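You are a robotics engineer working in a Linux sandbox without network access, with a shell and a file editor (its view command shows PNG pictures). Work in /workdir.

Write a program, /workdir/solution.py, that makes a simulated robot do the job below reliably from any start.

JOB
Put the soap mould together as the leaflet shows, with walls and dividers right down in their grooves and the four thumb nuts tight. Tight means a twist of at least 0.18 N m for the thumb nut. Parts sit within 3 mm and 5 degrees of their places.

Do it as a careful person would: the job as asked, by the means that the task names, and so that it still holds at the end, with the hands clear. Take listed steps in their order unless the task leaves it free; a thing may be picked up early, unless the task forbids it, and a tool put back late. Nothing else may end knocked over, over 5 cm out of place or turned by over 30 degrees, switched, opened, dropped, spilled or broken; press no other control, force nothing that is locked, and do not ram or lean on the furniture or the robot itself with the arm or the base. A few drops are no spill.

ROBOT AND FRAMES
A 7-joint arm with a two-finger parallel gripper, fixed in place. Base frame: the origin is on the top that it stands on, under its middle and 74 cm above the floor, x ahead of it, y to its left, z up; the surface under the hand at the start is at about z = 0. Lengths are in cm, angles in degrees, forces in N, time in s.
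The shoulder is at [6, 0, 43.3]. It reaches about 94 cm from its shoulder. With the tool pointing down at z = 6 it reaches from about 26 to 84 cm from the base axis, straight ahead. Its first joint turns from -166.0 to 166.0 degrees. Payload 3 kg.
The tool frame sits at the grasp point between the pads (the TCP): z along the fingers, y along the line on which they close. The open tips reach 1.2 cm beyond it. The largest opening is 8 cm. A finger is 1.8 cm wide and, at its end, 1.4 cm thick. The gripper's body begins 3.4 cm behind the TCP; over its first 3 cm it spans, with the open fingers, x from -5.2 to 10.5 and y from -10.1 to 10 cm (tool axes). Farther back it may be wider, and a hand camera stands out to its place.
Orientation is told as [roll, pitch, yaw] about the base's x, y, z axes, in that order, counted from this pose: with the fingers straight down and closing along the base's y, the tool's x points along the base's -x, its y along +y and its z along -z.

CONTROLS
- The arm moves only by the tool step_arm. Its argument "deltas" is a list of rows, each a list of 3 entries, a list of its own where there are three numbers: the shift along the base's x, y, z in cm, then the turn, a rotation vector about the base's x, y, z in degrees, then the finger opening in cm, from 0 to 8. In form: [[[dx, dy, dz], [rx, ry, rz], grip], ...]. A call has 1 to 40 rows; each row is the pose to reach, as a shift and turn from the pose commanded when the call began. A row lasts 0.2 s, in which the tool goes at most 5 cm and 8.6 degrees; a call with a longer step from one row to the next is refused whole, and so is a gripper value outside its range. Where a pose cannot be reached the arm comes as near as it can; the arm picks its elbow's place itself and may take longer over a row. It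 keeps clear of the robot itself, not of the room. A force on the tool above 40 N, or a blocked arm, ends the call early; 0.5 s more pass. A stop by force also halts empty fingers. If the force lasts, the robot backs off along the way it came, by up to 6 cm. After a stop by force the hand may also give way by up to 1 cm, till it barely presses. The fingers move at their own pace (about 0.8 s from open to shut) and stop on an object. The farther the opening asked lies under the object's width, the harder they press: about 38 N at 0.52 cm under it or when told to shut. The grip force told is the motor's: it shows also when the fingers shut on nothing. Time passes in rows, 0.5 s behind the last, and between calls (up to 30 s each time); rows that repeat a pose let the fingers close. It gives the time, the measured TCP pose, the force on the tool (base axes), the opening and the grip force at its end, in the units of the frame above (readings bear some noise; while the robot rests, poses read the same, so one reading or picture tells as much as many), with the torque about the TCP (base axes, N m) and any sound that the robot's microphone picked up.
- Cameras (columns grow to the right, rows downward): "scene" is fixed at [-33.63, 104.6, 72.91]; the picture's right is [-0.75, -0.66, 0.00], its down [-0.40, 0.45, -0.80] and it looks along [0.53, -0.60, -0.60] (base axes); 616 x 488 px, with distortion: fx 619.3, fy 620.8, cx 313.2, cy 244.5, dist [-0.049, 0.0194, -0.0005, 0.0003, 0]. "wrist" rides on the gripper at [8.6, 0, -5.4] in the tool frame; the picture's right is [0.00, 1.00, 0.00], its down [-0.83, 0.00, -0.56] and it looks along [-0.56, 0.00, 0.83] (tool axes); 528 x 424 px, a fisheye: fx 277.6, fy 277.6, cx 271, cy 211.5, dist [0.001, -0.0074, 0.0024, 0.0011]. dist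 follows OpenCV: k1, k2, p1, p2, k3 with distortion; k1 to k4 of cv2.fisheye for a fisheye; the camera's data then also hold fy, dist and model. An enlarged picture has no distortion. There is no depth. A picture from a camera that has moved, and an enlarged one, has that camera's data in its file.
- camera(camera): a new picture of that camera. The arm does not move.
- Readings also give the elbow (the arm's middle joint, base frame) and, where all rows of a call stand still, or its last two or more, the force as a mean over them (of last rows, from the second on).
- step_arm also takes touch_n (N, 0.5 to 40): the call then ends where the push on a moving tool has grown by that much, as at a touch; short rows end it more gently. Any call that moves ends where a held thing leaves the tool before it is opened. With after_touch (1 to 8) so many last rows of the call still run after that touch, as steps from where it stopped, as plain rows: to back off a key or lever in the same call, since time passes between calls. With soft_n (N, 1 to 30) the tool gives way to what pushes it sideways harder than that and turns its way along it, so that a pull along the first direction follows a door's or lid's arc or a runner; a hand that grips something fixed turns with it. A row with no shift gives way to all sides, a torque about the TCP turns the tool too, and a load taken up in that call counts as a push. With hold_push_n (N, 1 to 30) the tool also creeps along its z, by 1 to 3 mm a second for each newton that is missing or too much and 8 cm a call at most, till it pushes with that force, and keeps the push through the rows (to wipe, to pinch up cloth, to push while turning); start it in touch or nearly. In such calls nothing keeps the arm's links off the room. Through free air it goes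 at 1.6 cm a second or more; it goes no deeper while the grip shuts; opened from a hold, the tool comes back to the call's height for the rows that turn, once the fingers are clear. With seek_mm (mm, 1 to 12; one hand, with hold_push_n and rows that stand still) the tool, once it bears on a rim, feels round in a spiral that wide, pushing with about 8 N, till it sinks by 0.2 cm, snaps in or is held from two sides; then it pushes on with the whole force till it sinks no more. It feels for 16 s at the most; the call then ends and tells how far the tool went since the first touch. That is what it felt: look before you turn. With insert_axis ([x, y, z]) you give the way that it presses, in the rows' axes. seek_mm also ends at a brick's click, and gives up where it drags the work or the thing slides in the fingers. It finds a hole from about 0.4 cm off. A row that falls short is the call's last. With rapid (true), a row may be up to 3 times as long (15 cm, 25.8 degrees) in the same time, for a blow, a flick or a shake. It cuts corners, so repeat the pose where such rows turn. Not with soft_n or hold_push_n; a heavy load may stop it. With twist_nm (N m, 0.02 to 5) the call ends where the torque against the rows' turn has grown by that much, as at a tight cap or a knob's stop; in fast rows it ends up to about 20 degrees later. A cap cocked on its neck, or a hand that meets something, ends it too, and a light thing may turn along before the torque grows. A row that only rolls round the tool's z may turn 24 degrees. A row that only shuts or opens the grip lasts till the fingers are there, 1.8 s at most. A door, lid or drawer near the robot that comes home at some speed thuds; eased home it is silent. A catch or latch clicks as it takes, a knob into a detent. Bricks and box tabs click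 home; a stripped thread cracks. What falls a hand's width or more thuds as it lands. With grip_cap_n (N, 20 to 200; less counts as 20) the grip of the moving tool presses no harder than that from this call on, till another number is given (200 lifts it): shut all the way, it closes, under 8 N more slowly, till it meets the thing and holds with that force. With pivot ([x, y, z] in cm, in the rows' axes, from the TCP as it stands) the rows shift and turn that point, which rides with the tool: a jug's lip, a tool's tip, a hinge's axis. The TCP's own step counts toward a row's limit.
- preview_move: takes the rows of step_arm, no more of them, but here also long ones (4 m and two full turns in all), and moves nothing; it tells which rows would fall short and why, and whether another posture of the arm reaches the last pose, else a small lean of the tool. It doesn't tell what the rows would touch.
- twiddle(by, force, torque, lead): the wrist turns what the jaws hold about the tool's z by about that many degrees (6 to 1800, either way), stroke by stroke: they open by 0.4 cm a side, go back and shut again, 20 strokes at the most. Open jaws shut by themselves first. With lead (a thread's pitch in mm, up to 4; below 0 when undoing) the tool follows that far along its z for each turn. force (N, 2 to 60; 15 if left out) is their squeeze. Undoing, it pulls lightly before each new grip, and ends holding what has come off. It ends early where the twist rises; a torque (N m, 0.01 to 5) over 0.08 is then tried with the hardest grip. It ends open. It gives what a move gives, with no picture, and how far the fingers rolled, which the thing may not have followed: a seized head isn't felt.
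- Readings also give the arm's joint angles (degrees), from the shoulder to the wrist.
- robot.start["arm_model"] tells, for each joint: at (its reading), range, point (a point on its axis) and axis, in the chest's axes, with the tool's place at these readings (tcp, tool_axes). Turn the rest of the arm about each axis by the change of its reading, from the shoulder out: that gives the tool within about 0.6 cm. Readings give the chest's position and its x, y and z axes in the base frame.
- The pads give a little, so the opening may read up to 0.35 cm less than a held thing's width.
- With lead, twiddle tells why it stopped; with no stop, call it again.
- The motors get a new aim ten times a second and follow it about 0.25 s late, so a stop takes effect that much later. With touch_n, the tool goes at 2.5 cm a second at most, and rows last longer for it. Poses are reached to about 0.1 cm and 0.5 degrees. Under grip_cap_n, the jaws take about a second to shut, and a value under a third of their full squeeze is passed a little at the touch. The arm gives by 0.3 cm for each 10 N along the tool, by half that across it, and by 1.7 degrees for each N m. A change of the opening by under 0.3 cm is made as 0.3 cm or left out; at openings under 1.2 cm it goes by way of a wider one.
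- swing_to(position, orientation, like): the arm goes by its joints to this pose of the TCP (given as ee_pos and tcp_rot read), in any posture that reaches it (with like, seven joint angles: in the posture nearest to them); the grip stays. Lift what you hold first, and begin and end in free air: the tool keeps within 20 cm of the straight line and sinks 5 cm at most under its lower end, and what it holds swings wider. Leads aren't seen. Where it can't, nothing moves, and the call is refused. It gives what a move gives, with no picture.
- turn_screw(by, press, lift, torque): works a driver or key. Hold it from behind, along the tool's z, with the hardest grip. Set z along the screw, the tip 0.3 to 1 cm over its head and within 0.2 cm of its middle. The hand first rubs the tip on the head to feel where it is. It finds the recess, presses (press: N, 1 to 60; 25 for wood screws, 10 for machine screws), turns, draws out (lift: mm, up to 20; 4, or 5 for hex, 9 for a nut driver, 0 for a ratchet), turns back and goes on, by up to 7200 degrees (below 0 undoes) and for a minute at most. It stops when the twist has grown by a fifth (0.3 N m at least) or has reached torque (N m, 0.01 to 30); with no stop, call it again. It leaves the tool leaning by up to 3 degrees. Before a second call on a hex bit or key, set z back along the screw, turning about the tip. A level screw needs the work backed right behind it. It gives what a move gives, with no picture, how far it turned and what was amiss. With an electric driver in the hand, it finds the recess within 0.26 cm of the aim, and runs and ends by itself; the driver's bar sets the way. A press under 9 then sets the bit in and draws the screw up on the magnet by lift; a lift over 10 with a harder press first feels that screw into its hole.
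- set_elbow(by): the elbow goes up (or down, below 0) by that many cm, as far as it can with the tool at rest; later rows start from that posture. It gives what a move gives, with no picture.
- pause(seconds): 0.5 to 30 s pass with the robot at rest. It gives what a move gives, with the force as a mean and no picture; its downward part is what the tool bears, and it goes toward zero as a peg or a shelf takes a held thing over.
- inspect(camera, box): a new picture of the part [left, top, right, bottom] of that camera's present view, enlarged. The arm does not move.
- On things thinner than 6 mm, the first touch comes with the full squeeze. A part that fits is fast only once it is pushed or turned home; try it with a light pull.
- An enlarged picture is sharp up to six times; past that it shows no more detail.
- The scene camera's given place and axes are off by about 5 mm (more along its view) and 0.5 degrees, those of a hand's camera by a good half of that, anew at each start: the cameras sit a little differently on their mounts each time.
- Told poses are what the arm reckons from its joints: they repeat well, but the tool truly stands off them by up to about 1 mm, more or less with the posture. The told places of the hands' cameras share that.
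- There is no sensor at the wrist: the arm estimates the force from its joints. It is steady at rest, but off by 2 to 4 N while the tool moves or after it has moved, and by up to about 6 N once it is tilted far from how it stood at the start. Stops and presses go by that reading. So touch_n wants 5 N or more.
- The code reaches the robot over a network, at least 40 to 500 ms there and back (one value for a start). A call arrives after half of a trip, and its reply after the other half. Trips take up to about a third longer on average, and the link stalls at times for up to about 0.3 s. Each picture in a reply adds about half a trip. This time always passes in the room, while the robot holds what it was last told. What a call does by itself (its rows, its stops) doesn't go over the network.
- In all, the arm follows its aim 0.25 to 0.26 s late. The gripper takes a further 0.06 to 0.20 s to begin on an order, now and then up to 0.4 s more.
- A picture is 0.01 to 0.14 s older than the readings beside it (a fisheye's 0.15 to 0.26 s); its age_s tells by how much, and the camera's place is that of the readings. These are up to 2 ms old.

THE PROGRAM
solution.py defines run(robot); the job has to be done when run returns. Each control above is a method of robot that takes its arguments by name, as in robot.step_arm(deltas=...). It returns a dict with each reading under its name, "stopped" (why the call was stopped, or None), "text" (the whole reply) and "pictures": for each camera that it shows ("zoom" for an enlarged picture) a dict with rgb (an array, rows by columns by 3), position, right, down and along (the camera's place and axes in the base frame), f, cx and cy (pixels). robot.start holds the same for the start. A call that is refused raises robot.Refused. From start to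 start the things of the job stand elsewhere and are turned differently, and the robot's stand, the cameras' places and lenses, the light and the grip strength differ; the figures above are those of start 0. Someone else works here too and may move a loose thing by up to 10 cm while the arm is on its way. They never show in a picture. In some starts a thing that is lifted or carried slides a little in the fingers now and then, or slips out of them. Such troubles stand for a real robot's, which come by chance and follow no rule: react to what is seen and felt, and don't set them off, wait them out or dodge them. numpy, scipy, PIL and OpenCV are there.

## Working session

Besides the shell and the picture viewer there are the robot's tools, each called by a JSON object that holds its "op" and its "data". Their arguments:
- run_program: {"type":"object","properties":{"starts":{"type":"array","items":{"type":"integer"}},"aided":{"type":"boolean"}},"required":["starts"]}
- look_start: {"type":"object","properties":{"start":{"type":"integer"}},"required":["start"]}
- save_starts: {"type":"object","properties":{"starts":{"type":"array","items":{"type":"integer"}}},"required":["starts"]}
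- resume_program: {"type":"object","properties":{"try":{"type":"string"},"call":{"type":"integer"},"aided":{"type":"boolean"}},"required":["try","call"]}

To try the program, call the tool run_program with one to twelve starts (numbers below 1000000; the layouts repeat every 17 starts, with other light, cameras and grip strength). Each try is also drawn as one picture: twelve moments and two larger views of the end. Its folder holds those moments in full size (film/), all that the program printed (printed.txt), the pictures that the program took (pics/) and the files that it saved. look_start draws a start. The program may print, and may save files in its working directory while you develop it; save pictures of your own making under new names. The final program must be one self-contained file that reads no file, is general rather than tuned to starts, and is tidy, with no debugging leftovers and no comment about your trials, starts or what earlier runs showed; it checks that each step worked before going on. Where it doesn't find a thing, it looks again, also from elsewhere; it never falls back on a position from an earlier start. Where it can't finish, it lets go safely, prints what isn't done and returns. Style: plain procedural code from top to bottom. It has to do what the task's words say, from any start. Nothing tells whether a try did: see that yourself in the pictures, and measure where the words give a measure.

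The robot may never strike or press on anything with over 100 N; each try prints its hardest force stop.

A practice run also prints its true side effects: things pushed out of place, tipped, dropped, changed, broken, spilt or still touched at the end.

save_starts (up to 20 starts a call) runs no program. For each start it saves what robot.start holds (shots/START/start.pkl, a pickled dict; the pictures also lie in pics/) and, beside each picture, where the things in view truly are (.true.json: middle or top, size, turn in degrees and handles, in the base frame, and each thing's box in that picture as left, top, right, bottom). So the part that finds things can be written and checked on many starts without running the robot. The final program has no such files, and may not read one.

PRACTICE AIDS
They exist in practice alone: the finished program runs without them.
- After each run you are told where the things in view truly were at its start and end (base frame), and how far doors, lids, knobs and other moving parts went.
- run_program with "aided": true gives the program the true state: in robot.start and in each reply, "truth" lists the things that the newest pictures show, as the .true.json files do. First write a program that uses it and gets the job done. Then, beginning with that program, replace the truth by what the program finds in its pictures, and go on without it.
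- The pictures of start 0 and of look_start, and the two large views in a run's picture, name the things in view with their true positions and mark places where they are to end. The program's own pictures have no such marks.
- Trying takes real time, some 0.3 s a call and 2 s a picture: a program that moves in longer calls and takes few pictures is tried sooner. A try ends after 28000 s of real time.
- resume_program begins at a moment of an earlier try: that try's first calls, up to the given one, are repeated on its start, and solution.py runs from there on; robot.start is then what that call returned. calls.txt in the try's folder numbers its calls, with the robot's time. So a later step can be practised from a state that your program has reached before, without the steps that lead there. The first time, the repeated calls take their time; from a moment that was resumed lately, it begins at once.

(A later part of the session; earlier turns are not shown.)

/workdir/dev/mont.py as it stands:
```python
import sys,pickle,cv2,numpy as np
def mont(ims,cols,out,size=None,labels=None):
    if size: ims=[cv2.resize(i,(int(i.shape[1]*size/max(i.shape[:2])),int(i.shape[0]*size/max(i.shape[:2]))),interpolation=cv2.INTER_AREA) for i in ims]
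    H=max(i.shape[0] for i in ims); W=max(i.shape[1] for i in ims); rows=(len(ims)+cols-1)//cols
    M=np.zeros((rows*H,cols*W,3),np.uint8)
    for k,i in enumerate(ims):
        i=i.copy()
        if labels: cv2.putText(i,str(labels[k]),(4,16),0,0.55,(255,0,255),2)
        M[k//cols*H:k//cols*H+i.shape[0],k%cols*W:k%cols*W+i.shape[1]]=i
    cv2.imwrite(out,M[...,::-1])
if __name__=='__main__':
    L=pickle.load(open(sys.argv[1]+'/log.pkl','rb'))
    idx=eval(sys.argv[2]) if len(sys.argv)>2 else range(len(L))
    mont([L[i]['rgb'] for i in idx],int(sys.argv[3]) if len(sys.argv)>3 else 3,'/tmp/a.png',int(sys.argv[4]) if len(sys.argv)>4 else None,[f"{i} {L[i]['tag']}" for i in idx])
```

```bash
cd /workdir; cat src/50_find.py
```

```text
# ---------------------------------------------------------------- the work place

def ground(points):
    """The height of the table, the board or the base under points."""
    local = apply(inv(S.base), points)[..., :2]
    on_board = ((local > BOARD[0][:2]) & (local < BOARD[1][:2])).all(-1)
    return np.where((abs(local) < (13.5, 8.8)).all(-1), BASE_TOP, np.where(on_board, BOARD_TOP, 0.0))


def set_base(frame):
    """Notes the base's pose, and boxes round the stand, the leaflet, the board and what is fixed on it."""
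    S.base, low = frame, BOARD[1][2]
    S.screens = [box(pose(), *STAND), box(frame @ pose([0, 14.5, -BASE_TOP], turn([-27, 0, 0])), (-24, 0, 0), (24, 3, 30))]
    S.fixtures = S.screens + S.racks + [box(frame, *BOARD), box(frame, (-13.5, -8.8, low), (13.5, 8.8, 0))]
    for u, v in itertools.product((-1, 1), repeat=2):
        S.fixtures.append(box(frame @ pose([12.4 * u, 7.7 * v, low]), (-2.3, -2.3, 0), (2.3, 2.3, 1.2)))
        S.fixtures.append(box(frame @ pose([STUD_U * u, STUD_V * v, 0]), (-0.3, -0.3, 0), (0.3, 0.3, STUD_HEIGHT)))


def bases_in(view):
    """Poses at which a view shows something like the base, each with its quality, the best first."""
    found = []
    for score, frame in strips(view, BASE, BASE_TOP):
        _, quality = fit([view], BASE, frame, (1, 1, 0.5, 0.3, 0.3, 3), reaches=(1.2, 0.6, 0.3))
        if frame[:2, 1] @ (frame[:2, 3] - SHOULDER) < 0:
            frame = frame @ level((0, 0, 0), 180)
        found.append((score * quality, frame))
    return sorted(found, key=lambda item: -item[0])


def spot_base():
    """Looks round till something like the base proves to be it from above; gives its rough pose and the views."""
    move(shifted(S.aim, UP * max(0.0, LOOKOUT_Z - S.aim[2, 3])))
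    bearing = heading(S.aim[:2, 3] - SHOULDER)
    for spin in (0, -40, 40, -80, 80, -120, 120):
        if spin and abs(bearing + spin) < 150:
            swing(hand_down([*(SHOULDER + 44 * level_way(bearing + spin)[:2]), LOOKOUT_Z], bearing + spin))
        views = [look()]
        guesses = bases_in(views[0]) + bases_in(camera_view(S.robot.camera(camera="scene")["pictures"]["scene"]))
        for quality, guess in sorted(guesses, key=lambda item: -item[0])[:3]:
            if quality > 0.35 and 25 < np.linalg.norm(guess[:2, 3] - SHOULDER) < 70:
                go_to_lookout(guess[:3, 3], LOOKOUT_Z, heading(guess[:, 1]), 0.4)
                views.append(look())
                for better, frame in bases_in(views[-1])[:1]:
                    trace("base", quality, guess, better, frame)
                    if better > 0.7:
                        return frame, views
    raise Trouble("the mould's base is nowhere to be seen")


def survey():
    """Finds the base, tells its front from its back, calibrates the wrist camera on it and notes the parts."""
    frame, views = spot_base()
    go_to_lookout(frame[:3, 3], LOOKOUT_Z + 3, heading(frame[:, 0]) + 180, 0.15)
    views.append(look())
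    rims = apply(frame, [[(u, v, BOARD[1][2]) for u in range(-12, 13)] for v in (-16.5, 16.5)])
    colour = np.median(colours(views[-1], project(views[-1], rims)), axis=1)
    paleness = colour[:, 2] / (colour[:, 0] + 1)
    if paleness[0] > paleness[1] + 0.15:
        frame = frame @ level((0, 0, 0), 180)
    set_base(frame)
    for spin in (270, 180):
        go_to_lookout(frame[:3, 3], 26.0, heading(frame[:, 0]) + spin, 0.33)
        views.append(look())
    for point in apply(frame, SEARCH_PLACES[:4]):
        go_to_lookout(point, 26.0)
        views.append(look())
    frame = settle(views, BASE, frame, [(2.0, 0.4), (1.2, 0.4), (0, 1), (0, 1), (0, 1), (4, 2)])
    frame, quality = calibrate(views, frame)
    trace("calibrated", frame, quality, S.lens_error, np.median(S.mounts, axis=0)[:3, 3])
    if quality < 0.8:
        raise Trouble("the mould's base cannot be measured")
    set_base(frame)
    note_parts(views[-7:], KIT)
    search(KIT, SEARCH_PLACES[4:])
    note_racks()


def remeasure_mould(view, leeway, blockers=()):
    """Brings the poses of the base and of the fitted walls, dividers and bars up to date."""
    flat = (leeway, leeway, 0.003, 0.01, 0.01, 4 * leeway)
    reaches = (2 * leeway + 0.1, 0.15, 0.1)
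    frame, quality = fit([view], BASE, S.base, flat, part_boxes(S.fitted + S.loose, 0.05) + list(blockers), reaches)
    if quality > 0.5:
        for part in S.fitted:
            part.pose = frame @ inv(S.base) @ part.pose
        set_base(frame)
    for part in S.fitted:
        if part.kind is not NUT:
            others = part_boxes([other for other in S.fitted if other is not part]) + list(blockers)
            frame, quality = fit([view], part.kind, part.pose, np.minimum(flat, (0.1, 0.1, 1, 1, 1, 0.4)), others, reaches)
            if quality > 0.5:
                part.pose = frame


def look_at_mould():
    go_to_lookout(apply(S.base, [0, 0, 4.5]), 18.0, heading(S.base[:, 1]), 0.52)
    view = look()
    remeasure_mould(view, 0.2)
    return view


# ---------------------------------------------------------------- the loose parts

def of_kind(parts, kind):
    return [part for part in parts if part.kind is kind]


def missing(kind):
    return kind.count - len(of_kind(S.loose + S.fitted, kind))


def forget(part):
    S.loose = [other for other in S.loose if other is not part]


def within_work(point):
    u, v, _ = apply(inv(S.base), point)
    return abs(u) < 57 and -38 < v < 22 and not any(np.linalg.norm(point[:2] - spot) < 1.5 for spot in S.false_spots)


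def sightings(views, kind):
    """Where the views show a part of this kind that is not yet known, the likeliest first."""
    known = S.loose + S.fitted
    found = []
    if kind in (BAR, NUT):
        masks = S.screens + part_boxes(known, 0.8) + [box(S.base, (-14.2, -9.5, -2), (14.2, 9.5, 0))]
    else:
        masks = S.screens
    for view in views:
        if kind is NUT:
            for score, point in dark_spots(view, 2.4, masks):
                ray = point - view.pose[:3, 3]
                found.append((score, pose(point + ray * (ground(point) + 1.7 - point[2]) / ray[2] + 0.7 * UP), view))
            continue
        for score, frame in strips(view, kind, BOARD_TOP + kind.size[2] - 0.2 * (kind is BAR), masks):
            leeway = (0.7, 0.5, 0.6, 8, 4, 2) if kind is BAR else (0.5, 0.3, 0.4, 0.01, 0.01, 2)
            better, quality = fit([view], kind, frame, leeway)
            if score > 0.7 and (kind is BAR or quality > 0.55):
                found.append((score + 0.5 * quality, frame if kind is BAR else better, view))
    found = [item for item in found if within_work(item[1][:3, 3])]
    if kind is NUT:
        found = [(sum(other for other, near, _ in found if apart(frame, near) < 1.5) + score, frame, view)
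                 for score, frame, view in found]
        found = [item for item in found if item[0] > 1.3]
    return [(frame, view) for _, frame, view in sorted(found, key=lambda item: -item[0])]


def note_parts(views, kinds):
    for kind in kinds:
        for frame, view in sightings(views, kind) if missing(kind) else []:
            if missing(kind) and not any(overlap(kind, frame, part.kind, part.pose) for part in S.loose + S.fitted):
                S.loose.append(Record(kind=kind, pose=frame, put_off=False))
                if kind in (SIDE, END):
                    S.loose[-1].pose = grooves_right([view], kind, frame)


def search(kinds, places):
    """Looks at one place after another, given from the base, till no part of these kinds is missing."""
    for point in apply(S.base, places):
        if not any(missing(kind) for kind in kinds):
            return
        try:
            go_to_lookout(point, 26.0)
        except Trouble:
            continue
        note_parts([look()], kinds)


def note_racks():
    """The thin parts stand between pairs of low blocks on the board."""
    for part, sign in itertools.product(S.loose, (-1, 1)):
        if part.kind.name in RACK_PLACES:
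            half = np.array([0.95, part.kind.size[1] / 2 + 0.95, 1.4])
            S.racks.append(box(part.pose @ pose([sign * RACK_PLACES[part.kind.name], 0, -part.kind.size[2]]), -half, half))
    set_base(S.base)


def grooves_right(views, kind, frame):
    """The pose, turned end for end if the grooves show on its other side."""
    spots = np.array([(place + along, kind.size[1] / 2 - share * depth, 0) for place, width, depth in kind.notches
                      for along in (-0.1, 0.1) for share in (0.4, 0.6)])
    lead = 0.0
    for view in views:
        places = apply(frame, [spots, spots * [1, -1, 1]])
        pixels = project(view, places)
        shown = (in_picture(view, pixels) & ~hidden(view, places, view.hand)).all(0)
        tint = np.log(np.maximum(colours(view, pixels) @ LIKENESS[kind.stuff], 0) + 10)
        lead += ((tint[1] - tint[0]) * shown).sum()
    return frame if lead >= 0 else frame @ level((0, 0, 0), 180)


def measure_standing(part):
    """Measures a wall or divider from above, looking along it."""
    kind, yaw = part.kind, heading(part.pose[:, 0])
    tools = [hand_down([*part.pose[:2, 3], TRAVEL_Z], yaw + spin) for spin in (0, 180)]
    go_to_lookout(part.pose[:3, 3], 15.5, heading(min(tools, key=posture_change)[:, 1]) - 90, 0.6)
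    view = look()
    frame = level([*part.pose[:2, 3], ground(part.pose[:3, 3]) + kind.size[2]], yaw)
    frame = settle([view], kind, frame, [(0.9, 0.3), (0.9, 0.15), (0, 1), (0, 1), (0, 1), (3, 1.5)])
    for _ in range(2):
        frame, quality = fit([view], kind, frame, (0.6, 0.2, 0.02, 0.01, 0.05, 1.5))
        if kind in (SIDE, END):
            frame = grooves_right([view], kind, frame)
    return frame, quality


def resting(frame, bias):
    """The pose in which a bar at this place and yaw would rest if its weight bore so far off its middle."""
    frame = level([*apply(frame, [0, 0, -BAR.size[2]])[:2], 0], heading(frame[:, 0]))
    under = box_points((-BAR.size[0] / 2, -BAR.size[1] / 2, 0), (BAR.size[0] / 2, BAR.size[1] / 2, 0), 0.2)
    height, along, across = linprog([1, *(bias @ frame[:3, :2])], -np.c_[np.ones(len(under)), under[:, :2]],
                                    -ground(apply(frame, under)), bounds=(None, None)).x
    lean = np.degrees(np.arcsin(np.clip([across, -along, 0], -0.8, 0.8)))
    return nudged(frame, (0, 0, height, *lean)) @ pose([0, 0, BAR.size[2]])


def bar_pose(views, guess, blockers):
    """The pose of a bar near a guess: one in which it can rest, unless another fits the views clearly better."""
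    guess = settle(views, BAR, guess, [(2.4, 0.4), (1.2, 0.3), (0.8, 0.8), (0, 1), (0, 1), (4, 2)], blockers)
    results = []
    for bias in (0, -0.8, 0.8):
        frame = guess
        for leeway in ((0.6, 0.5, 0.2, 3, 1, 2), (0.3, 0.3, 0.04, 1, 0.4, 1)):
            frame, quality = fit(views, BAR, resting(frame, bias * S.base[:3, 0]), leeway, blockers)
        results.append((quality + 0.12, frame, quality))
    for roll, pitch in ((0, 0), (0, 7), (0, -7), (20, 0), (-20, 0)):
        frame, quality = fit(views, BAR, nudged(guess, (0, 0, 0, roll, pitch, 0)), (0.6, 0.5, 0.6, 8, 4, 2), blockers)
        results.append((quality, frame, quality))
    return max(results, key=lambda result: result[0])[1:]


def measure_bar(part):
    """Measures a bar, which may lie tilted on the board's edge, from two sides."""
    middle, views = np.array([*part.pose[:2, 3], 2.0]), []
    for _ in range(2):
        go_to_lookout(middle, 21.0, None, 0.45, views[0] if views else None)
        views.append(look())
    blockers = S.screens + part_boxes([other for other in S.loose + S.fitted if other is not part])
    return bar_pose(views, level(middle, heading(part.pose[:, 0])), blockers)


def hull_mask(pixels, shape):
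    mask = np.zeros(shape, np.uint8)
    cv2.fillConvexPoly(mask, cv2.convexHull(np.round(pixels * 16).astype(np.int32)), 255, cv2.LINE_AA, 4)
    return mask.astype(np.float32) / 255


def nut_rims():
    return [np.array([(*corner, -height) for corner in ring(radius) for height in heights]) for radius, heights in
            ((KNOB_RADIUS, (0, KNOB_HEIGHT)), (COLLAR_RADIUS, (KNOB_HEIGHT, NUT.size[2])))]


def edge_field(image, full):
    """Two layers that hold each edge's strength, up to a limit, and twice its direction."""
    down, across = (ndimage.gaussian_filter(image, (0.9, 0.9, 0), order) for order in ((1, 0, 0), (0, 1, 0)))
    field = np.dstack([(across ** 2 - down ** 2).sum(2), 2 * (across * down).sum(2)])
    return (field / (np.linalg.norm(field, axis=2, keepdims=True) + full ** 2)).astype(np.float32)


def nut_likeness(view, frames, middle):
    """For each way a nut may rest, a map of how well it fits the view at each level shift from a point."""
    grain, size, span = 0.06, 76, 34
    flat, valid, _ = plan_view(view, middle, size * grain, grain)
    red, green, blue = np.moveaxis(cv2.GaussianBlur(flat, (0, 0), 1.0), 2, 0)
    shade = np.log(red + 6)
    limit = (np.percentile(shade[38:-38, 38:-38], 8) + np.percentile(shade, 55)) / 2
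    black = np.maximum((limit - shade) / 0.2, (blue - green) / (green + 20) / 0.04)
    brass = ((red - blue) / (red + 12) - 0.3) / 0.12
    stuffs = (np.clip(np.dstack([black, brass]), -1, 1) * valid[..., None]).astype(np.float32)
    layers = np.dstack([stuffs, edge_field(np.log(flat + 8), 0.12) * valid[..., None]])
    lens, maps = view.pose[:3, 3], []
    for frame in frames:
        masks = []
        for rim in nut_rims():
            points = apply(frame, rim)
            points = lens + (points - lens) * ((middle[2] - lens[2]) / (points[:, 2:] - lens[2]))
            masks.append(hull_mask((points - middle)[:, :2] / grain + size - span, (2 * (size - span) + 1,) * 2))
        knob, collar = masks
        if apply(inv(frame), lens)[2] < -KNOB_HEIGHT:
            knob = knob * (1 - collar)
        else:
            collar = collar * (1 - knob)
        outline = edge_field(np.dstack([knob, collar]), 0.2)
        template = np.dstack([knob, 0.4 * collar, 3 * outline])
        maps.append(cv2.matchTemplate(layers, template, cv2.TM_CCORR) - 0.8 * abs(outline).sum())
    return np.array(maps) * grain ** 2, (np.arange(2 * span + 1) - span) * grain


def nut_pose(views, middle):
    """The pose in which a nut near a point best fits the views, and how well it does."""
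    floors = np.unique(ground(middle + np.c_[ring(1.8, 8), np.zeros(8)]))
    rests = [(0, 0), (180, 0)] + list(itertools.product((70, 90), range(0, 360, 15)))
    frames = []
    for floor, (lean, yaw) in itertools.product(floors, rests):
        frame = level((0, 0, 0), yaw) @ pose(axes=turn([0, lean, 0])) @ pose([0, 0, KNOB_HEIGHT / 2])
        frames.append(shifted(frame, [*middle[:2], floor - apply(frame, np.vstack(nut_rims()))[:, 2].min()]))
    results = [nut_likeness(view, frames, np.array([*middle[:2], floors.mean() + 1.3])) for view in views]
    total, shifts = sum(maps for maps, _ in results) / len(views), results[0][1]
    index, row, column = np.unravel_index(total.argmax(), total.shape)
    return shifted(frames[index], [shifts[column], shifts[row], 0]), total.max() / 5.5


def measure_nut(part):
    """Measures a nut from two sides: where it is, and whether it stands, lies or is upside down."""
    middle, views = np.array([*apply(part.pose, [0, 0, -KNOB_HEIGHT / 2])[:2], 2.0]), []
    for lead in (0.5, 0.15):
        go_to_lookout(middle, 20.0, None, lead, views[0] if views else None)
        views.append(look_closely(middle, 5.0))
    frame, quality = nut_pose(views, middle)
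    if tilt(frame) < 1:
        frame, _ = fit(views, NUT, frame, (0.1, 0.1, 0.02, 1, 1, 0.01), reaches=(0.15, 0.1))
    return frame, quality


def locate(kind):
    """A loose part of this kind, freshly measured from close by."""
    near = np.zeros(3)
    for _ in range(8):
        if not of_kind(S.loose, kind):
            search([kind], [near] + sorted(SEARCH_PLACES, key=lambda place: np.linalg.norm(place - near)))
        if not of_kind(S.loose, kind):
            S.false_spots = []
            continue
        part = of_kind(S.loose, kind)[0]
        measure = measure_nut if kind is NUT else measure_bar if kind is BAR else measure_standing
        try:
            frame, quality = measure(part)
        except Trouble:
            frame, quality = part.pose, 0.0
        trace("located", kind.name, frame, quality)
        forget(part)
        if quality > (0.5 if kind is BAR else 0.7):
            part.pose = frame
            S.loose = [other for other in S.loose if other.kind is not kind or apart(other.pose, frame) > 1.5] + [part]
            return part
        near = apply(inv(S.base), part.pose[:3, 3]) * [1, 1, 0]
        S.false_spots.append(part.pose[:2, 3])
    raise Trouble(f"no {kind.name} is to be found")
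```

```bash
cd /workdir; cat src/60_handle.py
```

```text
# ---------------------------------------------------------------- choosing how to take a part

def just_over(tool):
    """The tool drawn a little upward, square to its closing line."""
    return shifted(tool, 1.5 * unit(UP - tool[:3, 1] * tool[2, 1]))


def way_in(tool, opening, skip=None):
    """The poses by which the hand comes down to a low pose, or None if they are not all free."""
    if not reachable(tool):
        return None
    low = just_over(tool)
    before = low @ pose([0, 0, -2.5])
    top = overhead(before)
    if top is None or not reachable(before):
        return None
    way = line(top, before, 2.0) + line(before, low, 1.3)
    return [top, before, low] if all(clearance(step, opening, skip) > 0.2 for step in way) else None


def straight_holds(part):
    """Ways to take a wall, divider or bar across its width, the handiest first.

    Each is the tool's pose, the opening and whether the part can be fitted in that hold. A bar may be
    taken askew, so that the shutting fingers swing it into line.
    """
    kind, (length, width, height) = part.kind, part.kind.size
    rolls, skews = ((0, -5, 5, -10, 10, -14, 14, -20, 20), (0, -12, 12, -20, 20, -28, 28, -36, 36)) if kind is BAR else ((0,), (0,))
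    options = itertools.product((0, -0.3, 0.3, -0.6, 0.6, -0.9, 0.9), (0, -12, 12, -25, 25, 38), rolls, skews, (0, 180))
    options = [(3 * abs(share) + abs(pitch) / 15 + abs(roll) / 3 + abs(skew) / 9, share, pitch, roll, skew, side)
               for share, pitch, roll, skew, side in options if not (roll and skew) and (pitch or not skew)]
    corners = [[(x, y, TIP) for x in (-0.6, 0.6)] for y in (-width / 2, width / 2)]
    for _, share, pitch, roll, skew, side in sorted(options):
        hold = level((0, 0, 0), side) @ level((share * (length / 2 - 1) - kind.offset, 0, 0), skew)
        hold = hold @ pose(axes=DOWN @ turn([roll, 0, 0]) @ turn([0, pitch, 0]))
        opening = width + 1.1 + abs(skew) / 18
        bites = -apply(hold, corners)[..., 2].min(1)
        if not reachable(part.pose @ hold):
            continue
        for bite in np.arange(kind.depth + TIP, min(0.3 * height, 1.2), -0.08):
            tool = part.pose @ shifted(hold, UP * (bites.min() - bite))
            if clearance(tool, opening) > 0.08:
                swung = apply(tool @ squared(inv(tool) @ part.pose), part_points(kind) * [1, 1, 0.6])
                if not skew or gaps(swung, obstacles(part)).min() > 0.1:
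                    yield tool, opening, abs(roll) + abs(skew) == 0 and abs(share) < 0.5 and abs(pitch) < 20 and bite > 0.7
                break


def nut_holds(nut):
    """Ways to take a nut by its knob, those that best let it be stood upright first."""
    axis, middle = nut.pose[:3, 2], apply(nut.pose, [0, 0, -KNOB_HEIGHT / 2])
    standing, opening = abs(axis[2]) > 0.8, NUT.size[1] + 1.0
    if standing:
        yaws = [(heading(S.base[:, 0]) + spin, 0.3 * abs(np.sin(np.radians(spin)))) for spin in range(0, 360, 15)]
    else:
        yaws = [(heading(axis) + side + spin, abs(spin) / 5) for side in (0, 180) for spin in range(-40, 41, 8)]
    spots = sorted((4 * lift ** 2 + 3 * abs(aside), lift, aside) for lift in (0, 0.3, 0.55, 0.8 * standing)
                   for aside in (0, -0.3, 0.3))
    for leans in ((0,), range(-32, 51, 8)) if axis[2] > 0.8 else (range(-32, 51, 8),):
        options = []
        for (yaw, cost), lean in itertools.product(yaws, leans):
            tool = leaning(middle, yaw, lean)
            needed = upright_lean(tool[:3, :3].T @ axis)
            cost += abs(needed - np.clip(needed, -30, 46)) / 7 + (abs(lean) + abs(needed)) / 30 + (lean / 50) ** 4
            if clearance(shifted(tool, UP * spots[-1][1]), opening, nut) < -0.3:
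                continue
            for more, lift, aside in spots:
                moved = shifted(tool, UP * lift + aside * level_way(yaw))
                if clearance(moved, opening, nut) > 0.1:
                    options.append((cost + more, moved, lean == 0 and axis[2] > 0.9))
                    break
        for _, tool, ready in sorted(options, key=lambda option: option[0]):
            if reachable(tool):
                yield tool, opening, ready


def leaning(place, yaw, lean):
    """The tool leaning about its closing line; a lean above zero lifts its camera."""
    return hand_down(place, yaw) @ pose(axes=turn([0, lean, 0]))


def upright_lean(axis):
    """The lean at which an axis, given in the tool frame, points up."""
    return np.degrees(np.arctan2(axis[0], -axis[2]))


def squared(in_hand):
    """A part's pose in the hand once the pads have centred it and turned it square to them."""
    up = unit(in_hand[:3, 2] * [1, 0, 1])
    side = np.array([0, np.sign(in_hand[1, 1]) or 1.0, 0])
    return pose(axes=np.array([np.cross(side, up), side, up]).T) @ pose(inv(in_hand)[:3, 3] * [-1, 0, -1])


def free_seats(kind):
    """Where a part of this kind may still go, from the measured base and the grooves that take it."""
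    height = kind.size[2]
    if kind is SIDE:
        seats = [level((0, v * STUD_V, height), 90 + 90 * v) for v in (1, -1)]
    elif kind is END:
        seats = [level((9.6 * u, 0, height), 90 * u) for u in (1, -1)]
    elif kind is BAR:
        seats = [level((STUD_U * u, 0, SIDE.size[2] + height), yaw) for u in (1, -1) for yaw in (90, -90)]
    elif kind is NUT:
        seats = [pose((STUD_U * u, STUD_V * v, STUD_HEIGHT - kind.entry + height))
                 for u, v in ((1, 1), (-1, -1), (1, -1), (-1, 1))]
    else:
        seats = [level((0, 0, height), yaw + 90 * (kind is SHORT)) for yaw in (0, 180)]
    seats = [S.base @ seat for seat in seats]
    seats = [seat for seat in seats if all(apart(seat, part.pose) > 2 for part in of_kind(S.fitted, kind))]
    return [in_grooves(kind, seat) for seat in seats] if kind in (END, LONG, SHORT) else seats


def in_grooves(kind, seat):
    grooves = np.array([apply(part.pose, [place, part.kind.size[1] / 2 - depth, 0])
                        for part in S.fitted if part.kind.stuff == "wood" for place, _, depth in part.kind.notches])
    a, b = (grooves[np.linalg.norm(grooves - apply(seat, [end * kind.size[0] / 2, 0, 0]), axis=1).argmin()] for end in (-1, 1))
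    middle = (a + b) / 2
    if kind is SHORT:
        middle += (of_kind(S.fitted, LONG)[0].pose[:3, 3] - middle) / 3
    return level([*middle[:2], seat[2, 3]], heading(b - a))


def usable_seat(part, in_hand):
    """The nearest free seat that the hand can bring a part to, or None."""
    for seat in sorted(free_seats(part.kind), key=lambda seat: apart(seat, part.pose)):
        tool = seat @ inv(in_hand)
        if (clearance(tool, part.kind.size[1] + 1.0, part) > 0 and reachable(tool)
                and reachable(shifted(tool, UP * (part.kind.entry + 1.5)))):
            return seat
    return None


def plan_grasp(part):
    """A grasp that lets the part be fitted, or else one to lay it down better, or None."""
    stopgap, tried = None, 0
    for tool, opening, ready in nut_holds(part) if part.kind is NUT else straight_holds(part):
        tried += stopgap is not None
        if tried > 12:
            break
        if not ready and stopgap is not None:
            continue
        ready = ready and (part.kind is NUT or usable_seat(part, inv(tool) @ part.pose) is not None)
        grasp = Record(hold=inv(part.pose) @ tool, opening=opening, ready=ready, way=way_in(tool, opening, part))
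        if grasp.way is not None and ready:
            return grasp
        if grasp.way is not None and stopgap is None:
            stopgap = grasp
    return stopgap


# ---------------------------------------------------------------- taking, holding and laying down

def go_down(way, opening):
    """Sets the fingers and follows a way in as far as its last stretch."""
    rise()
    if S.held is None:
        set_fingers(opening)
    travel(way[0])
    S.way_out = way[::-1]
    if not move(way[1]):
        raise Trouble("the way down is blocked")


def pick(part, grasp):
    """Takes a part and lifts it to travelling height."""
    kind = part.kind
    go_down(grasp.way, grasp.opening)
    confirm_place(part)
    tool = part.pose @ grasp.hold
    run_rows(line(S.aim, just_over(tool), 0.5) + line(just_over(tool), tool, 0.3), touch_n=7)
    if np.linalg.norm(S.aim[:3, 3] - tool[:3, 3]) > 0.3:
        raise Trouble(f"the fingers met something on the way to the {kind.name}")
    grip(part, part.pose)
    rise()


def grip(part, frame):
    """Shuts the fingers on a part that lies at this pose, and notes how it sits in them."""
    kind, opening = part.kind, S.opening
    width = set_fingers(0.0) + 0.1 * (kind is NUT)
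    if not max(0.12, kind.size[1] - 0.4) < width < kind.size[1] + 0.4:
        set_fingers(opening)
        raise Trouble(f"the fingers did not get the {kind.name}")
    view = look()
    if kind is NUT:
        part.in_hand = squared(inv(view.tool) @ frame @ pose([0, 0, -KNOB_HEIGHT / 2])) @ pose([0, 0, KNOB_HEIGHT / 2])
    else:
        part.in_hand = squared(inv(view.tool) @ frame)
        frame, quality = fit([view], kind, view.tool @ part.in_hand, (0.04, 0.05, 0.02, 0.01, 0.1, 0.05), reaches=(0.15, 0.1))
        trace("gripped", inv(part.in_hand) @ inv(view.tool) @ frame, quality, width)
        if quality > 0.5:
            part.in_hand = inv(view.tool) @ frame
    part.lean, S.held = upright_lean(part.in_hand[:3, 2]), part
    forget(part)


def confirm_place(part):
    """A last look from just above a part, which someone may have moved."""
    view = look()
    frame, quality = fit([view], part.kind, part.pose, (0.1, 0.1, 0.03, 0.3, 0.3, 0.5), reaches=(0.25, 0.12))
    trace("confirm", inv(part.pose) @ frame, quality)
    if quality < (0.15 if part.kind is NUT else 0.3):
        raise Trouble(f"the {part.kind.name} is not where it was")
    if quality > 0.6:
        part.pose = frame


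def check_hold(part, allowed=3.5):
    """Looks at the part in the hand; notes if it has slid, or turned by more than is allowed, and tells so."""
    view, kind, results = look(), part.kind, []
    for drop, pitch in itertools.product((0, 0.7, 1.4, 2.1) if kind is not BAR else (0, 0.5), (0, -5, 5, -12, 12)):
        guess = view.tool @ pose([0, 0, drop], turn([0, pitch, 0])) @ part.in_hand
        frame, quality = fit([view], kind, guess, (0.15, 0.02, 0.5, 0.01, 3, 0.05), reaches=(0.3, 0.12, 0.06))
        results.append((quality + 0.08 * (not results), inv(view.tool) @ frame))
    quality, in_hand = max(results, key=lambda result: result[0])
    change = inv(part.in_hand) @ in_hand
    slid = quality > 0.5 and (abs(change[2, 3]) > 0.25 or tilt(change) > allowed)
    trace("held", change, quality, slid)
    if slid:
        part.in_hand = in_hand
    return view, slid


def free_spots(kind):
    """Level poses for a part on free stretches of the board, the nearest and roomiest first."""
    low = [(into, half) for into, half in obstacles() if (half[:2] < 30).all()]
    spots = []
    for u, v, yaw in itertools.product(range(-37, 38, 2), np.arange(-16.5, 10, 1.5), (0,) if kind is NUT else (0, 90)):
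        frame = S.base @ level((u, v, BOARD[1][2] + kind.size[2]), yaw)
        reach = np.linalg.norm(frame[:2, 3] - SHOULDER)
        if 33 < reach < 68:
            length, width, height = kind.size
            foot = apply(frame, box_points((-length / 2 - 1, -width / 2 - 1, -height), (length / 2 + 1, width / 2 + 1, -height), 1.5))
            room = gaps(foot + 0.8 * UP + [0, 0, 0], low)
            room = np.where(room == foot[:, 2] + 0.8, 9, room).min()
            if room > 0.4 and (ground(foot) == BOARD_TOP).all():
                spots.append((apart(frame, S.aim) / 12 - min(room, 3) + abs(reach - 48) / 8 + max(0, v) / 3, frame))
    return [frame for _, frame in sorted(spots, key=lambda spot: spot[0])]


def resting_tools(part):
    """Tool poses that would put the held part down on a free spot, a nut as nearly upright as it can."""
    spots = free_spots(part.kind)
    if part.kind is not NUT:
        for spot, side in itertools.product(spots[:40], (0, 180)):
            yield spot @ level((0, 0, 0), side) @ inv(part.in_hand)
        return
    needed, rims = upright_lean(part.in_hand[:3, 2]), apply(part.in_hand, np.vstack(nut_rims()))
    for share in (1, 0.9, 0.8, 0.5, 0):
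        for spot, spin in itertools.product(spots[:40:4], range(0, 360, 30)):
            tool = leaning([*spot[:2, 3], 0], heading(S.aim[:, 1]) - 90 + spin, share * np.clip(needed, -33, 50))
            yield shifted(tool, UP * (BOARD_TOP - apply(tool, rims)[:, 2].min()))


def lower_to_board(part):
    """Brings the held part down on a free spot of the board."""
    opening = part.kind.size[1] + 1.0
    for tool in resting_tools(part):
        for lift in (0, 0.25, 0.5):
            way = clearance(shifted(tool, UP * lift), opening) > 0.02 and way_in(shifted(tool, UP * lift), opening)
            if way:
                go_down(way, opening)
                run_rows(line(S.aim, way[2], 0.5) + line(way[2], shifted(tool, UP * (lift or -0.4)), 0.15), touch_n=6)
                return
    raise Trouble(f"there is no room to put the {part.kind.name} down")


def release(part, gap=1.0):
    S.held = None
    set_fingers(min(8.0, max(part.kind.size[1], S.reading["gripper_width"]) + gap))


def lay_down(part):
    lower_to_board(part)
    trace("laid", part.pose)
    release(part)
    S.loose.insert(0, part)
    rise()


def grip_afresh(part):
    """Stands a part that has slid on the board, and takes it again at the proper depth without leaving it."""
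    kind = part.kind
    lower_to_board(part)
    part.pose = level([*part.pose[:2, 3], BOARD_TOP + kind.size[2]], heading(part.pose[:, 0]))
    release(part, 0.4)
    S.loose.insert(0, part)
    along = apply(inv(part.pose), S.aim[:3, 3])[0]
    move(hand_down(apply(part.pose, [along, 0, -kind.depth]), heading(S.aim[:, 1]) - 90), stride=0.4, touch_n=7)
    S.way_out, view = [], look()
    guess = settle([view], kind, part.pose, [(0.8, 0.1), (0.2, 0.1)] + [(0, 1)] * 4)
    grip(part, fit([view], kind, guess, (0.3, 0.15, 0.02, 1, 0.1, 1), reaches=(0.3, 0.1))[0])
    rise()


def drag(part):
    """Draws a part that cannot be gripped toward the board's front, with the shut fingertips on its top."""
    kind, goal = part.kind, apply(S.base, [0, BOARD[0][1], 0])[:2]
    points, boxes = apply(part.pose, part_points(kind)) + 0.3 * UP, obstacles(part)
    room, shifts = min(0.2, gaps(points, boxes).min() - 0.05), []
    for yaw in range(0, 360, 15):
        free = itertools.takewhile(lambda far: gaps(points + far * level_way(yaw), boxes).min() > room, range(1, 8))
        shifts += [far * level_way(yaw) for far in free][1:][-1:]
    tops = apply(part.pose, [(x, 0, 0) for x in (0, -3, 3, -6, 6)])
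    if kind is NUT:
        tops = [[*apply(part.pose, [0, 0, -KNOB_HEIGHT / 2])[:2], apply(part.pose, nut_rims()[0])[:, 2].max()]]
    shifts.sort(key=lambda shift: np.linalg.norm(part.pose[:2, 3] + shift[:2] - goal))
    for shift, lean, top, yaw in itertools.product(shifts[:4], (0, 20, 38), tops, range(0, 360, 20)):
        tool = leaning(top, yaw, lean) @ pose([0.8 * (lean > 0), 0, -TIP])
        if all(reachable(end) and clearance(end, 0.0, part) > 0.3 for end in (tool, shifted(tool, shift))):
            way = way_in(tool, 0.0, part)
            if way is not None:
                trace("drag", tool, shift)
                go_down(way, 0.0)
                if not move(shifted(tool, -0.5 * UP), stride=0.15, touch_n=5):
                    move(shifted(S.aim, shift - 0.1 * UP), stride=0.4)
                    part.pose, S.way_out = shifted(part.pose, shift), []
                rise()
                return
    raise Trouble(f"the {kind.name} cannot be reached")
```

```bash
cd /workdir; cat src/70_job.py; cat dev/hooks.py dev/off.py dev/scene.py dev/p1.py
```

```text
# ---------------------------------------------------------------- fitting walls, dividers and bars

def search_offsets(step):
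    """Level offsets to try, from none outward."""
    yield from [np.zeros(3)] * 2
    for radius, count in ((1, 4), (1.5, 8), (2.6, 10)):
        for angle in (np.arange(count) * (count // 2 + 1 if count > 4 else 1)) * 360 / count:
            yield step * radius * level_way(angle)


def well_held(part):
    """Whether a part hangs straight enough and deep enough in the fingers to be fitted as it is."""
    tips = apply(inv(part.in_hand), [0, 0, TIP])
    return tips[2] < -min(1.3, 0.5 * part.kind.size[2]) and abs(upright_lean(part.in_hand[:3, 2]) - part.lean) < 6


def over(part, seat, height):
    """The tool's pose that holds a part so high over a seat."""
    return shifted(seat @ inv(part.in_hand), UP * height)


def hover(part):
    """Brings the held part over a free seat, gripping it afresh if it has slid, and measures that seat."""
    kind = part.kind
    for _ in range(5):
        if well_held(part):
            seat = usable_seat(part, part.in_hand)
            top = None if seat is None else overhead(over(part, seat, kind.entry + 2.5))
            if top is None:
                raise Trouble(f"the {kind.name} cannot be brought to its place in this hold")
            if apart(S.aim, top) > 2:
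                travel(top)
            move(over(part, seat, kind.entry + 2.0), touch_n=8)
            view, _ = check_hold(part)
            if well_held(part):
                remeasure_mould(view, 0.05, [part_box(kind, view.tool @ part.in_hand)])
                return min(free_seats(kind), key=lambda other: np.linalg.norm(other - seat))
        grip_afresh(part)
    raise Trouble(f"the {kind.name} keeps sliding in the fingers")


def insert(part):
    """Lowers the held part into its seat, feeling for the way in."""
    kind = part.kind
    check_hold(part)
    for number, offset in enumerate(search_offsets(0.08)):
        if number in (0, 1, 6, 14) or not well_held(part):
            seat = hover(part)
        aim = seat @ pose(offset)
        move(over(part, aim, kind.entry + 0.4), stride=1.0)
        entered = move(over(part, aim, kind.entry - 0.7), stride=0.1, touch_n=5)
        if not check_hold(part, 2.5)[1] and entered:
            low = over(part, aim, 0.4)
            run_rows(line(S.aim, low, 0.4) + line(low, over(part, aim, -0.4), 0.1), touch_n=9)
            if abs(S.aim[2, 3] - over(part, aim, 0)[2, 3]) > 0.17:
                check_hold(part, 2.5)
        short = apply(S.aim @ part.in_hand, [(x * kind.size[0], 0, 0) for x in (-0.5, 0.5)])[:, 2] - seat[2, 3]
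        trace("tap", number, short)
        if abs(short.mean()) < 0.22 and short.max() < 0.4:
            return
        move(shifted(S.aim, UP * (kind.entry + 0.5 - short.min())), stride=1.0)
    raise Trouble(f"the {kind.name} does not go in")


def seated(kind, view):
    """The pose of a part that the view shows right down in a free seat, or None."""
    blockers = part_boxes(S.fitted)
    for seat in free_seats(kind):
        frame, quality = fit([view], kind, seat, (0.1, 0.1, 0.2, 0.01, 0.7, 0.4), blockers, (0.25, 0.12, 0.1))
        change = inv(seat) @ frame
        if quality > 0.3: trace("seated?", change, quality)
        if quality > 0.6 and np.linalg.norm(change[:3, 3]) < 0.3 and tilt(change) < 1.5:
            return fit([view], kind, seat, (0.1, 0.1, 0.003, 0.01, 0.01, 0.4), blockers, (0.2, 0.1))[0]
    return None


def note_seated(part):
    """Looks whether a part that was let go is in its seat; if it is not, it counts as loose again."""
    frame = seated(part.kind, look_at_mould())
    if frame is None:
        S.loose.insert(0, part)
    else:
        S.fitted.append(Record(kind=part.kind, pose=frame))


# ---------------------------------------------------------------- the thumb nuts

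def turning_yaw(seat):
    """A yaw of the tool over a seat from which it can turn clockwise by more than half a turn."""
    return heading(seat[:2, 3] - SHOULDER) + 160


def stud_in(view, tip):
    """The middle of the bright stud tip in its dark hole near a point, or None."""
    grain = 0.015
    flat, _, points = plan_view(view, tip, 1.3, grain)
    shade = np.log(flat[..., 2] + 10)
    bright = np.clip((shade - np.median(shade) - 0.2) / 0.6, 0, 1).astype(np.float32)
    radius = grain * np.hypot(*np.mgrid[-30:31, -30:31])
    disc, rim = radius < STUD_RADIUS, (radius > STUD_RADIUS + 0.03) & (radius < STUD_RADIUS + 0.14)
    match = cv2.filter2D(bright, -1, (disc / disc.sum() - rim / rim.sum()).astype(np.float32))[30:-30, 30:-30]
    trace("stud", points[30:-30, 30:-30][match > match.max() - 0.03].mean(0) - tip, match.max())
    return points[30:-30, 30:-30][match > match.max() - 0.03].mean(0) if match.max() > 0.5 else None


def stud_under(seat):
    """The seat of a nut, set right by a close look at its stud from above; None if no bare stud shows."""
    tip = seat[:3, 3] + UP * (NUT.entry - NUT.size[2])
    go_to_lookout(tip, 12.0, turning_yaw(seat) - 115, 0.03)
    found = stud_in(look_closely(tip, 1.5), tip)
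    return None if found is None else shifted(seat, found - tip)


def start_nut(nut, seat):
    """Sets the held nut on its stud and turns it till a light pull finds the thread holding."""
    def above(height, offset, spin=0):
        return hand_down(seat[:3, 3] + offset + UP * height, turning_yaw(seat) - spin) @ pose(-nut.in_hand[:3, 3])

    for offset in itertools.islice(search_offsets(0.12), 1, 8):
        top = overhead(above(NUT.entry + 1.2, offset))
        if top is None:
            raise Trouble("the thumb nut cannot be brought to its stud")
        travel(top)
        move(above(NUT.entry + 1.2, offset), stride=1.0)
        move(above(0, offset), stride=0.1, touch_n=5)
        height = S.aim[2, 3] - above(0, offset)[2, 3]
        trace("nut touch", height)
        if height > NUT.entry + 0.5:
            raise Trouble("the thumb nut has slid in the fingers")
        if height > 0.25:
            run_rows([above(height, offset, spin) for spin in range(10, 231, 10)], hold_push_n=5)
            before = S.aim[2, 3]
            move(shifted(S.aim, UP * 0.6), stride=0.1, touch_n=7)
            trace("nut start", before - above(0, offset)[2, 3], S.aim[2, 3] - before)
            if S.aim[2, 3] - before < 0.35:
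                return
    raise Trouble("the thumb nut does not take the thread")


def twist_nut(seat, height, most):
    """Takes hold of a nut so high over its seat and turns it till it is tight; gives the angle, or None."""
    set_fingers(NUT.size[1] + 1.2)
    if not move(hand_down(seat[:3, 3] + UP * (height - 0.5), heading(S.aim[:, 1]) - 90), stride=0.5, touch_n=8):
        raise Trouble("the fingers met something on the way to a thumb nut")
    rolled = 0.0
    for torque in [TWIST] * int(np.ceil(most / 900)) + [LEAST_TWIST]:
        angle = min(most, 900) if torque == TWIST else 180
        S.reading = S.robot.twiddle(by=angle, lead=THREAD_LEAD, torque=torque)
        S.aim, S.opening = measured(), S.reading["gripper_width"]
        rolled += S.reading["fingers rolled"]
        trace("twiddle", S.reading["fingers rolled"], S.reading["ee_pos"], S.reading["stopped"])
        if "rose to the torque" in str(S.reading["stopped"]):
            return rolled
    return None


def screw_on(nut, seat):
    """Starts the held nut on its stud and runs it down."""
    start_nut(nut, seat)
    release(nut, 1.2)
    S.fitted.append(Record(kind=NUT, pose=seat))
    if twist_nut(seat, NUT.entry - 0.12, 2700) is None and stud_under(seat) is not None:
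        S.fitted.pop()
        S.loose.insert(0, nut)


def nut_is_tight(nut):
    """Tightens a fitted nut once more, and tells whether it is right down and has its twist."""
    for most in (120, 2700):
        go_down(way_in(hand_down(nut.pose[:3, 3], turning_yaw(nut.pose) - 60), 3.8, nut), 3.8)
        S.way_out = []
        if twist_nut(nut.pose, 0.1, most) is not None:
            return True
    return False


# ---------------------------------------------------------------- the job

def prepare(robot):
    S.robot, S.reading = robot, robot.start
    S.model, S.chest = robot.start["arm_model"], np.array(robot.start["chest position"])
    S.aim, S.opening, S.way_out, S.held, S.dropped = measured(), 8.0, [], None, None
    S.body_points = np.vstack([box_points(low, high, 1.4) for low, high in HAND_BOXES] +
                              [[(x, y, z) for x, z in CAMERA_OUTLINE for y in (-1.4, 0, 1.4)]])
    S.fixtures, S.racks, S.loose, S.fitted, S.false_spots = [box(pose(), *STAND)], [], [], [], []
    S.mounts, S.lens_error = [], pose()


def advance(kind):
    """Takes one part of this kind to its seat, or at least to a handier place."""
    part = locate(kind)
    grasp = plan_grasp(part)
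    trace("plan", grasp and (fmt(grasp.hold), grasp.ready))
    if grasp is None:
        if part.put_off or missing(kind) + len(of_kind(S.loose, kind)) == 1:
            drag(part)
        part.put_off = True
    elif not grasp.ready:
        pick(part, grasp)
        lay_down(part)
    elif kind is NUT:
        seat = free_seats(NUT)[0]
        found = stud_under(seat)
        pick(part, grasp)
        screw_on(part, seat if found is None else found)
    else:
        pick(part, grasp)
        insert(part)
        release(part)
        note_seated(part)


def recover():
    """After a mishap: puts down what is still held, and sees whether a lost part fell into its seat."""
    if S.held is not None:
        lay_down(S.held)
    part, S.dropped = S.dropped, None
    if part is not None and part.kind is not NUT and ground(part.pose[:3, 3]) == BASE_TOP:
        note_seated(part)
    elif part is not None:
        S.loose.insert(0, part)
    rise()


def fit_all(kind):
    for _ in range(5 * kind.count + 5):
        try:
            recover()
            if len(of_kind(S.fitted, kind)) == kind.count:
                return
            advance(kind)
        except Trouble as trouble:
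            print(f"Trying again: {trouble}.")
    raise Trouble(f"not every {kind.name} is in its place")


def run(robot):
    prepare(robot)
    try:
        survey()
        for part in S.loose:
            trace("stock", part.kind.name, part.pose)
        for kind in KIT:
            fit_all(kind)
        if not all([nut_is_tight(nut) for nut in of_kind(S.fitted, NUT)]):
            raise Trouble("a thumb nut is not tight")
        print("The mould is put together.")
    except Trouble as trouble:
        print(f"Not finished: {trouble}.")
    try:
        recover()
    except Trouble as trouble:
        print(f"The hand is not clear: {trouble}.")




import pickle, time
np.set_printoptions(precision=2,suppress=True,legacy='1.25',linewidth=200)
LOG=[]; _wv=wrist_view; _run=run
def fmt(a):
    if isinstance(a,np.ndarray) and a.shape==(4,4):
        return str(a[:3,3].round(2))+str(Rotation.from_matrix(a[:3,:3]).as_euler('xyz',degrees=True).round(1))
    if isinstance(a,(float,np.floating)): return f'{a:.2f}'
    return str(a)
TR=open('trace.txt','w')
def trace(*a): print(f"{S.reading['t']:.0f} #{len(LOG)-1}",*map(fmt,a),file=TR,flush=True)
_print=print
def print(*a,**k):
    if 'file' not in k: trace('PRINT',*a)
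    _print(*a,**k)
def wrist_view(picture):
    import sys,copy
    p=dict(picture); f=sys._getframe(1); names=[]
    while f and len(names)<3:
        if f.f_code.co_name not in('look','look_closely'): names.append(f.f_code.co_name)
        f=f.f_back
    p['tag']=names[0]; p['rep']={k:v for k,v in S.reading.items() if k not in('pictures','truth','arm_model')}; p['aim']=S.aim; p['truth']=S.truth
    p['state']=dict(lens=S.lens_error,base=getattr(S,'base',None),loose=[(q.kind.name,q.pose) for q in S.loose],fitted=[(q.kind.name,q.pose) for q in S.fitted],held=S.held and (S.held.kind.name,getattr(S.held,'in_hand',None)),racks=list(S.racks))
    LOG.append(p); return _wv(picture)
class Spy:
    def __init__(s,r): s.r=r; s.start=r.start; s.Refused=r.Refused
    def __getattr__(s,n):
        def call(**k):
            out=getattr(s.r,n)(**k)
            if n in('camera','inspect'): S.truth=out.get('truth')
            if n in('step_arm','swing_to') and out['stopped'] and 'changed by as much' not in out['stopped']: trace('STOP',n,out['stopped'][:110],out['ee_pos'])
            return out
        return call
def run(robot):
    S.truth=None; t=time.time()
    try: _run(Spy(robot))
    finally:
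        pickle.dump(LOG,open('log.pkl','wb')); trace('real time',round(time.time()-t),'cpu',round(time.process_time()))
import sys,glob,pickle,time
sys.path.insert(0,'/workdir/dev')
for f in sorted(glob.glob('/workdir/src/*.py')): exec(compile(open(f).read(),f,'exec'))
from mont import mont
np.set_printoptions(precision=2,suppress=True,legacy='1.25',linewidth=170)
def offline(start=0):
    st=pickle.load(open(f'/workdir/shots/{start}/start.pkl','rb'))
    S.reading,S.chest,S.model=st,np.array(st['chest position']),st['arm_model']
    S.aim,S.opening,S.held=measured(),8.0,None
    S.body_points=np.vstack([box_points(a,b,1.4) for a,b in HAND_BOXES]+[[(x,y,z) for x,z in CAMERA_OUTLINE for y in(-1.4,0,1.4)]])
    S.fixtures,S.loose,S.fitted=[box(pose(),*STAND)],[],[]
    S.lens_error=pose(); S.mounts=[]; S.dropped=None; S.racks=[]; S.mount=pose(LENS,np.array([[0,1,0],[-.8273,0,-.5618],[-.5618,0,.8273]]).T); S.mount[:3,:3]=Rotation.from_matrix(S.mount[:3,:3]).as_matrix()
    S.balance=np.ones(3,np.float32)
    return st
def load(d): return pickle.load(open(f'/workdir/runs/{d}/log.pkl','rb'))
def vw(p):
    S.reading=p['rep']; return wrist_view(p)
def draw(view,kind,frame,col=(0,255,0),im=None,crop=None,k=3):
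    if im is None: im=cv2.resize((255*(view.rgb/255.)**0.6).astype(np.uint8),None,fx=k,fy=k,interpolation=cv2.INTER_CUBIC)
    rows=visible_edges(view,kind,frame,[])
    for q in project(view,apply(frame,rows[:,0])): cv2.circle(im,(int((q[0]+.5)*k),int((q[1]+.5)*k)),1,col,-1)
    return im
def cut(im,view,point,half,k=3):
    c=((project(view,point)+.5)*k).astype(int); im=cv2.copyMakeBorder(im,half,half,half,half,0)
    c=np.clip(c,0,np.array(im.shape[1::-1])-2*half)
    return im[c[1]:c[1]+2*half,c[0]:c[0]+2*half]
def restore(p):
    st=p['state']; K={k.name:k for k in KIT}
    S.lens_error=st['lens']; S.racks=list(st['racks']); set_base(st['base']); S.false_spots=[]
    S.loose=[Record(kind=K[n],pose=f) for n,f in st['loose']]; S.fitted=[Record(kind=K[n],pose=f) for n,f in st['fitted']]
    S.reading=p['rep']; S.aim=p['aim']
def trace(*a): pass
from truth import truth
def scene(s,stage):
    """stage: 'bars' (walls fitted), 'nuts' (all but nuts fitted), 'start'"""
    offline(s); T=truth(s); S.racks=[]; S.false_spots=[]; S.loose=[]; S.fitted=[]; S.way_out=[]
    sw=[np.array(x['centre']) for x in T if x['name']=='end wall']; c=(sw[0]+sw[1])/2
    set_base(level([c[0],c[1],3.2],0 if s%17==6 else -90))
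    K={k.name:k for k in KIT}
    for x in T:
        k=K.get(x['name']); c=np.array(x['centre'])
        if k is None: continue
        if k is BAR:
            f=min((resting(level(c+[0,0,.6],x['yaw']+90),b*S.base[:3,0]) for b in (0,-.8,.8)),key=lambda f:abs(tilt(f)-x['tilt']))
        elif k is NUT:
            yaw={6:-90,10:165,15:-165}.get(s,0)
            f=level(c,yaw)@pose(axes=turn([0,x['tilt'] if x['tilt']>10 else 0,0]))@pose([0,0,1.2])
        else: f=level(c+[0,0,k.size[2]/2],x['yaw'])
        S.loose.append(Record(kind=k,pose=f))
    note_racks()
    for k in KIT[:{'start':0,'bars':4,'nuts':5}[stage]]:
        S.loose=[p for p in S.loose if p.kind is not k]
        for _ in range(k.count): S.fitted.append(Record(kind=k,pose=free_seats(k)[0]))
def trace(*a): pass
def eul(f): return Rotation.from_matrix(f[:3,:3]@DOWN).as_euler('xyz',degrees=True).round()
exec(open('dev/off.py').read()); exec(open('dev/scene.py').read())
kind=eval(sys.argv[2])
for s in eval(sys.argv[1]):
    scene(s,'bars' if kind is BAR else 'nuts')
    for b in of_kind(S.loose,kind):
        t=time.time()
        try:
            g=plan_grasp(b); h=g.hold; T=b.pose@h
            if kind is BAR:
                if not g.ready: print(s,b.pose[:3,3].round(1),f'tilt{tilt(b.pose):.0f}',h[:3,3].round(1),eul(h),g.ready,'J',posture(T).round(),f'{time.time()-t:.0f}s')
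            elif not g.ready: print(s,b.pose[:3,3].round(1),f'tilt{tilt(b.pose):.0f}',(T[:3,3]-apply(b.pose,[0,0,-.625])).round(1),'yaw',round(heading(T[:,1])-90),'lean',round(upright_lean(T[2,:3])),'need',round(upright_lean(inv(h)[:3,2])),'J',posture(T).round(),f'{time.time()-t:.0f}s')
        except Trouble as e: print(s,b.pose[:3,3],e,f'{time.time()-t:.0f}s')
```

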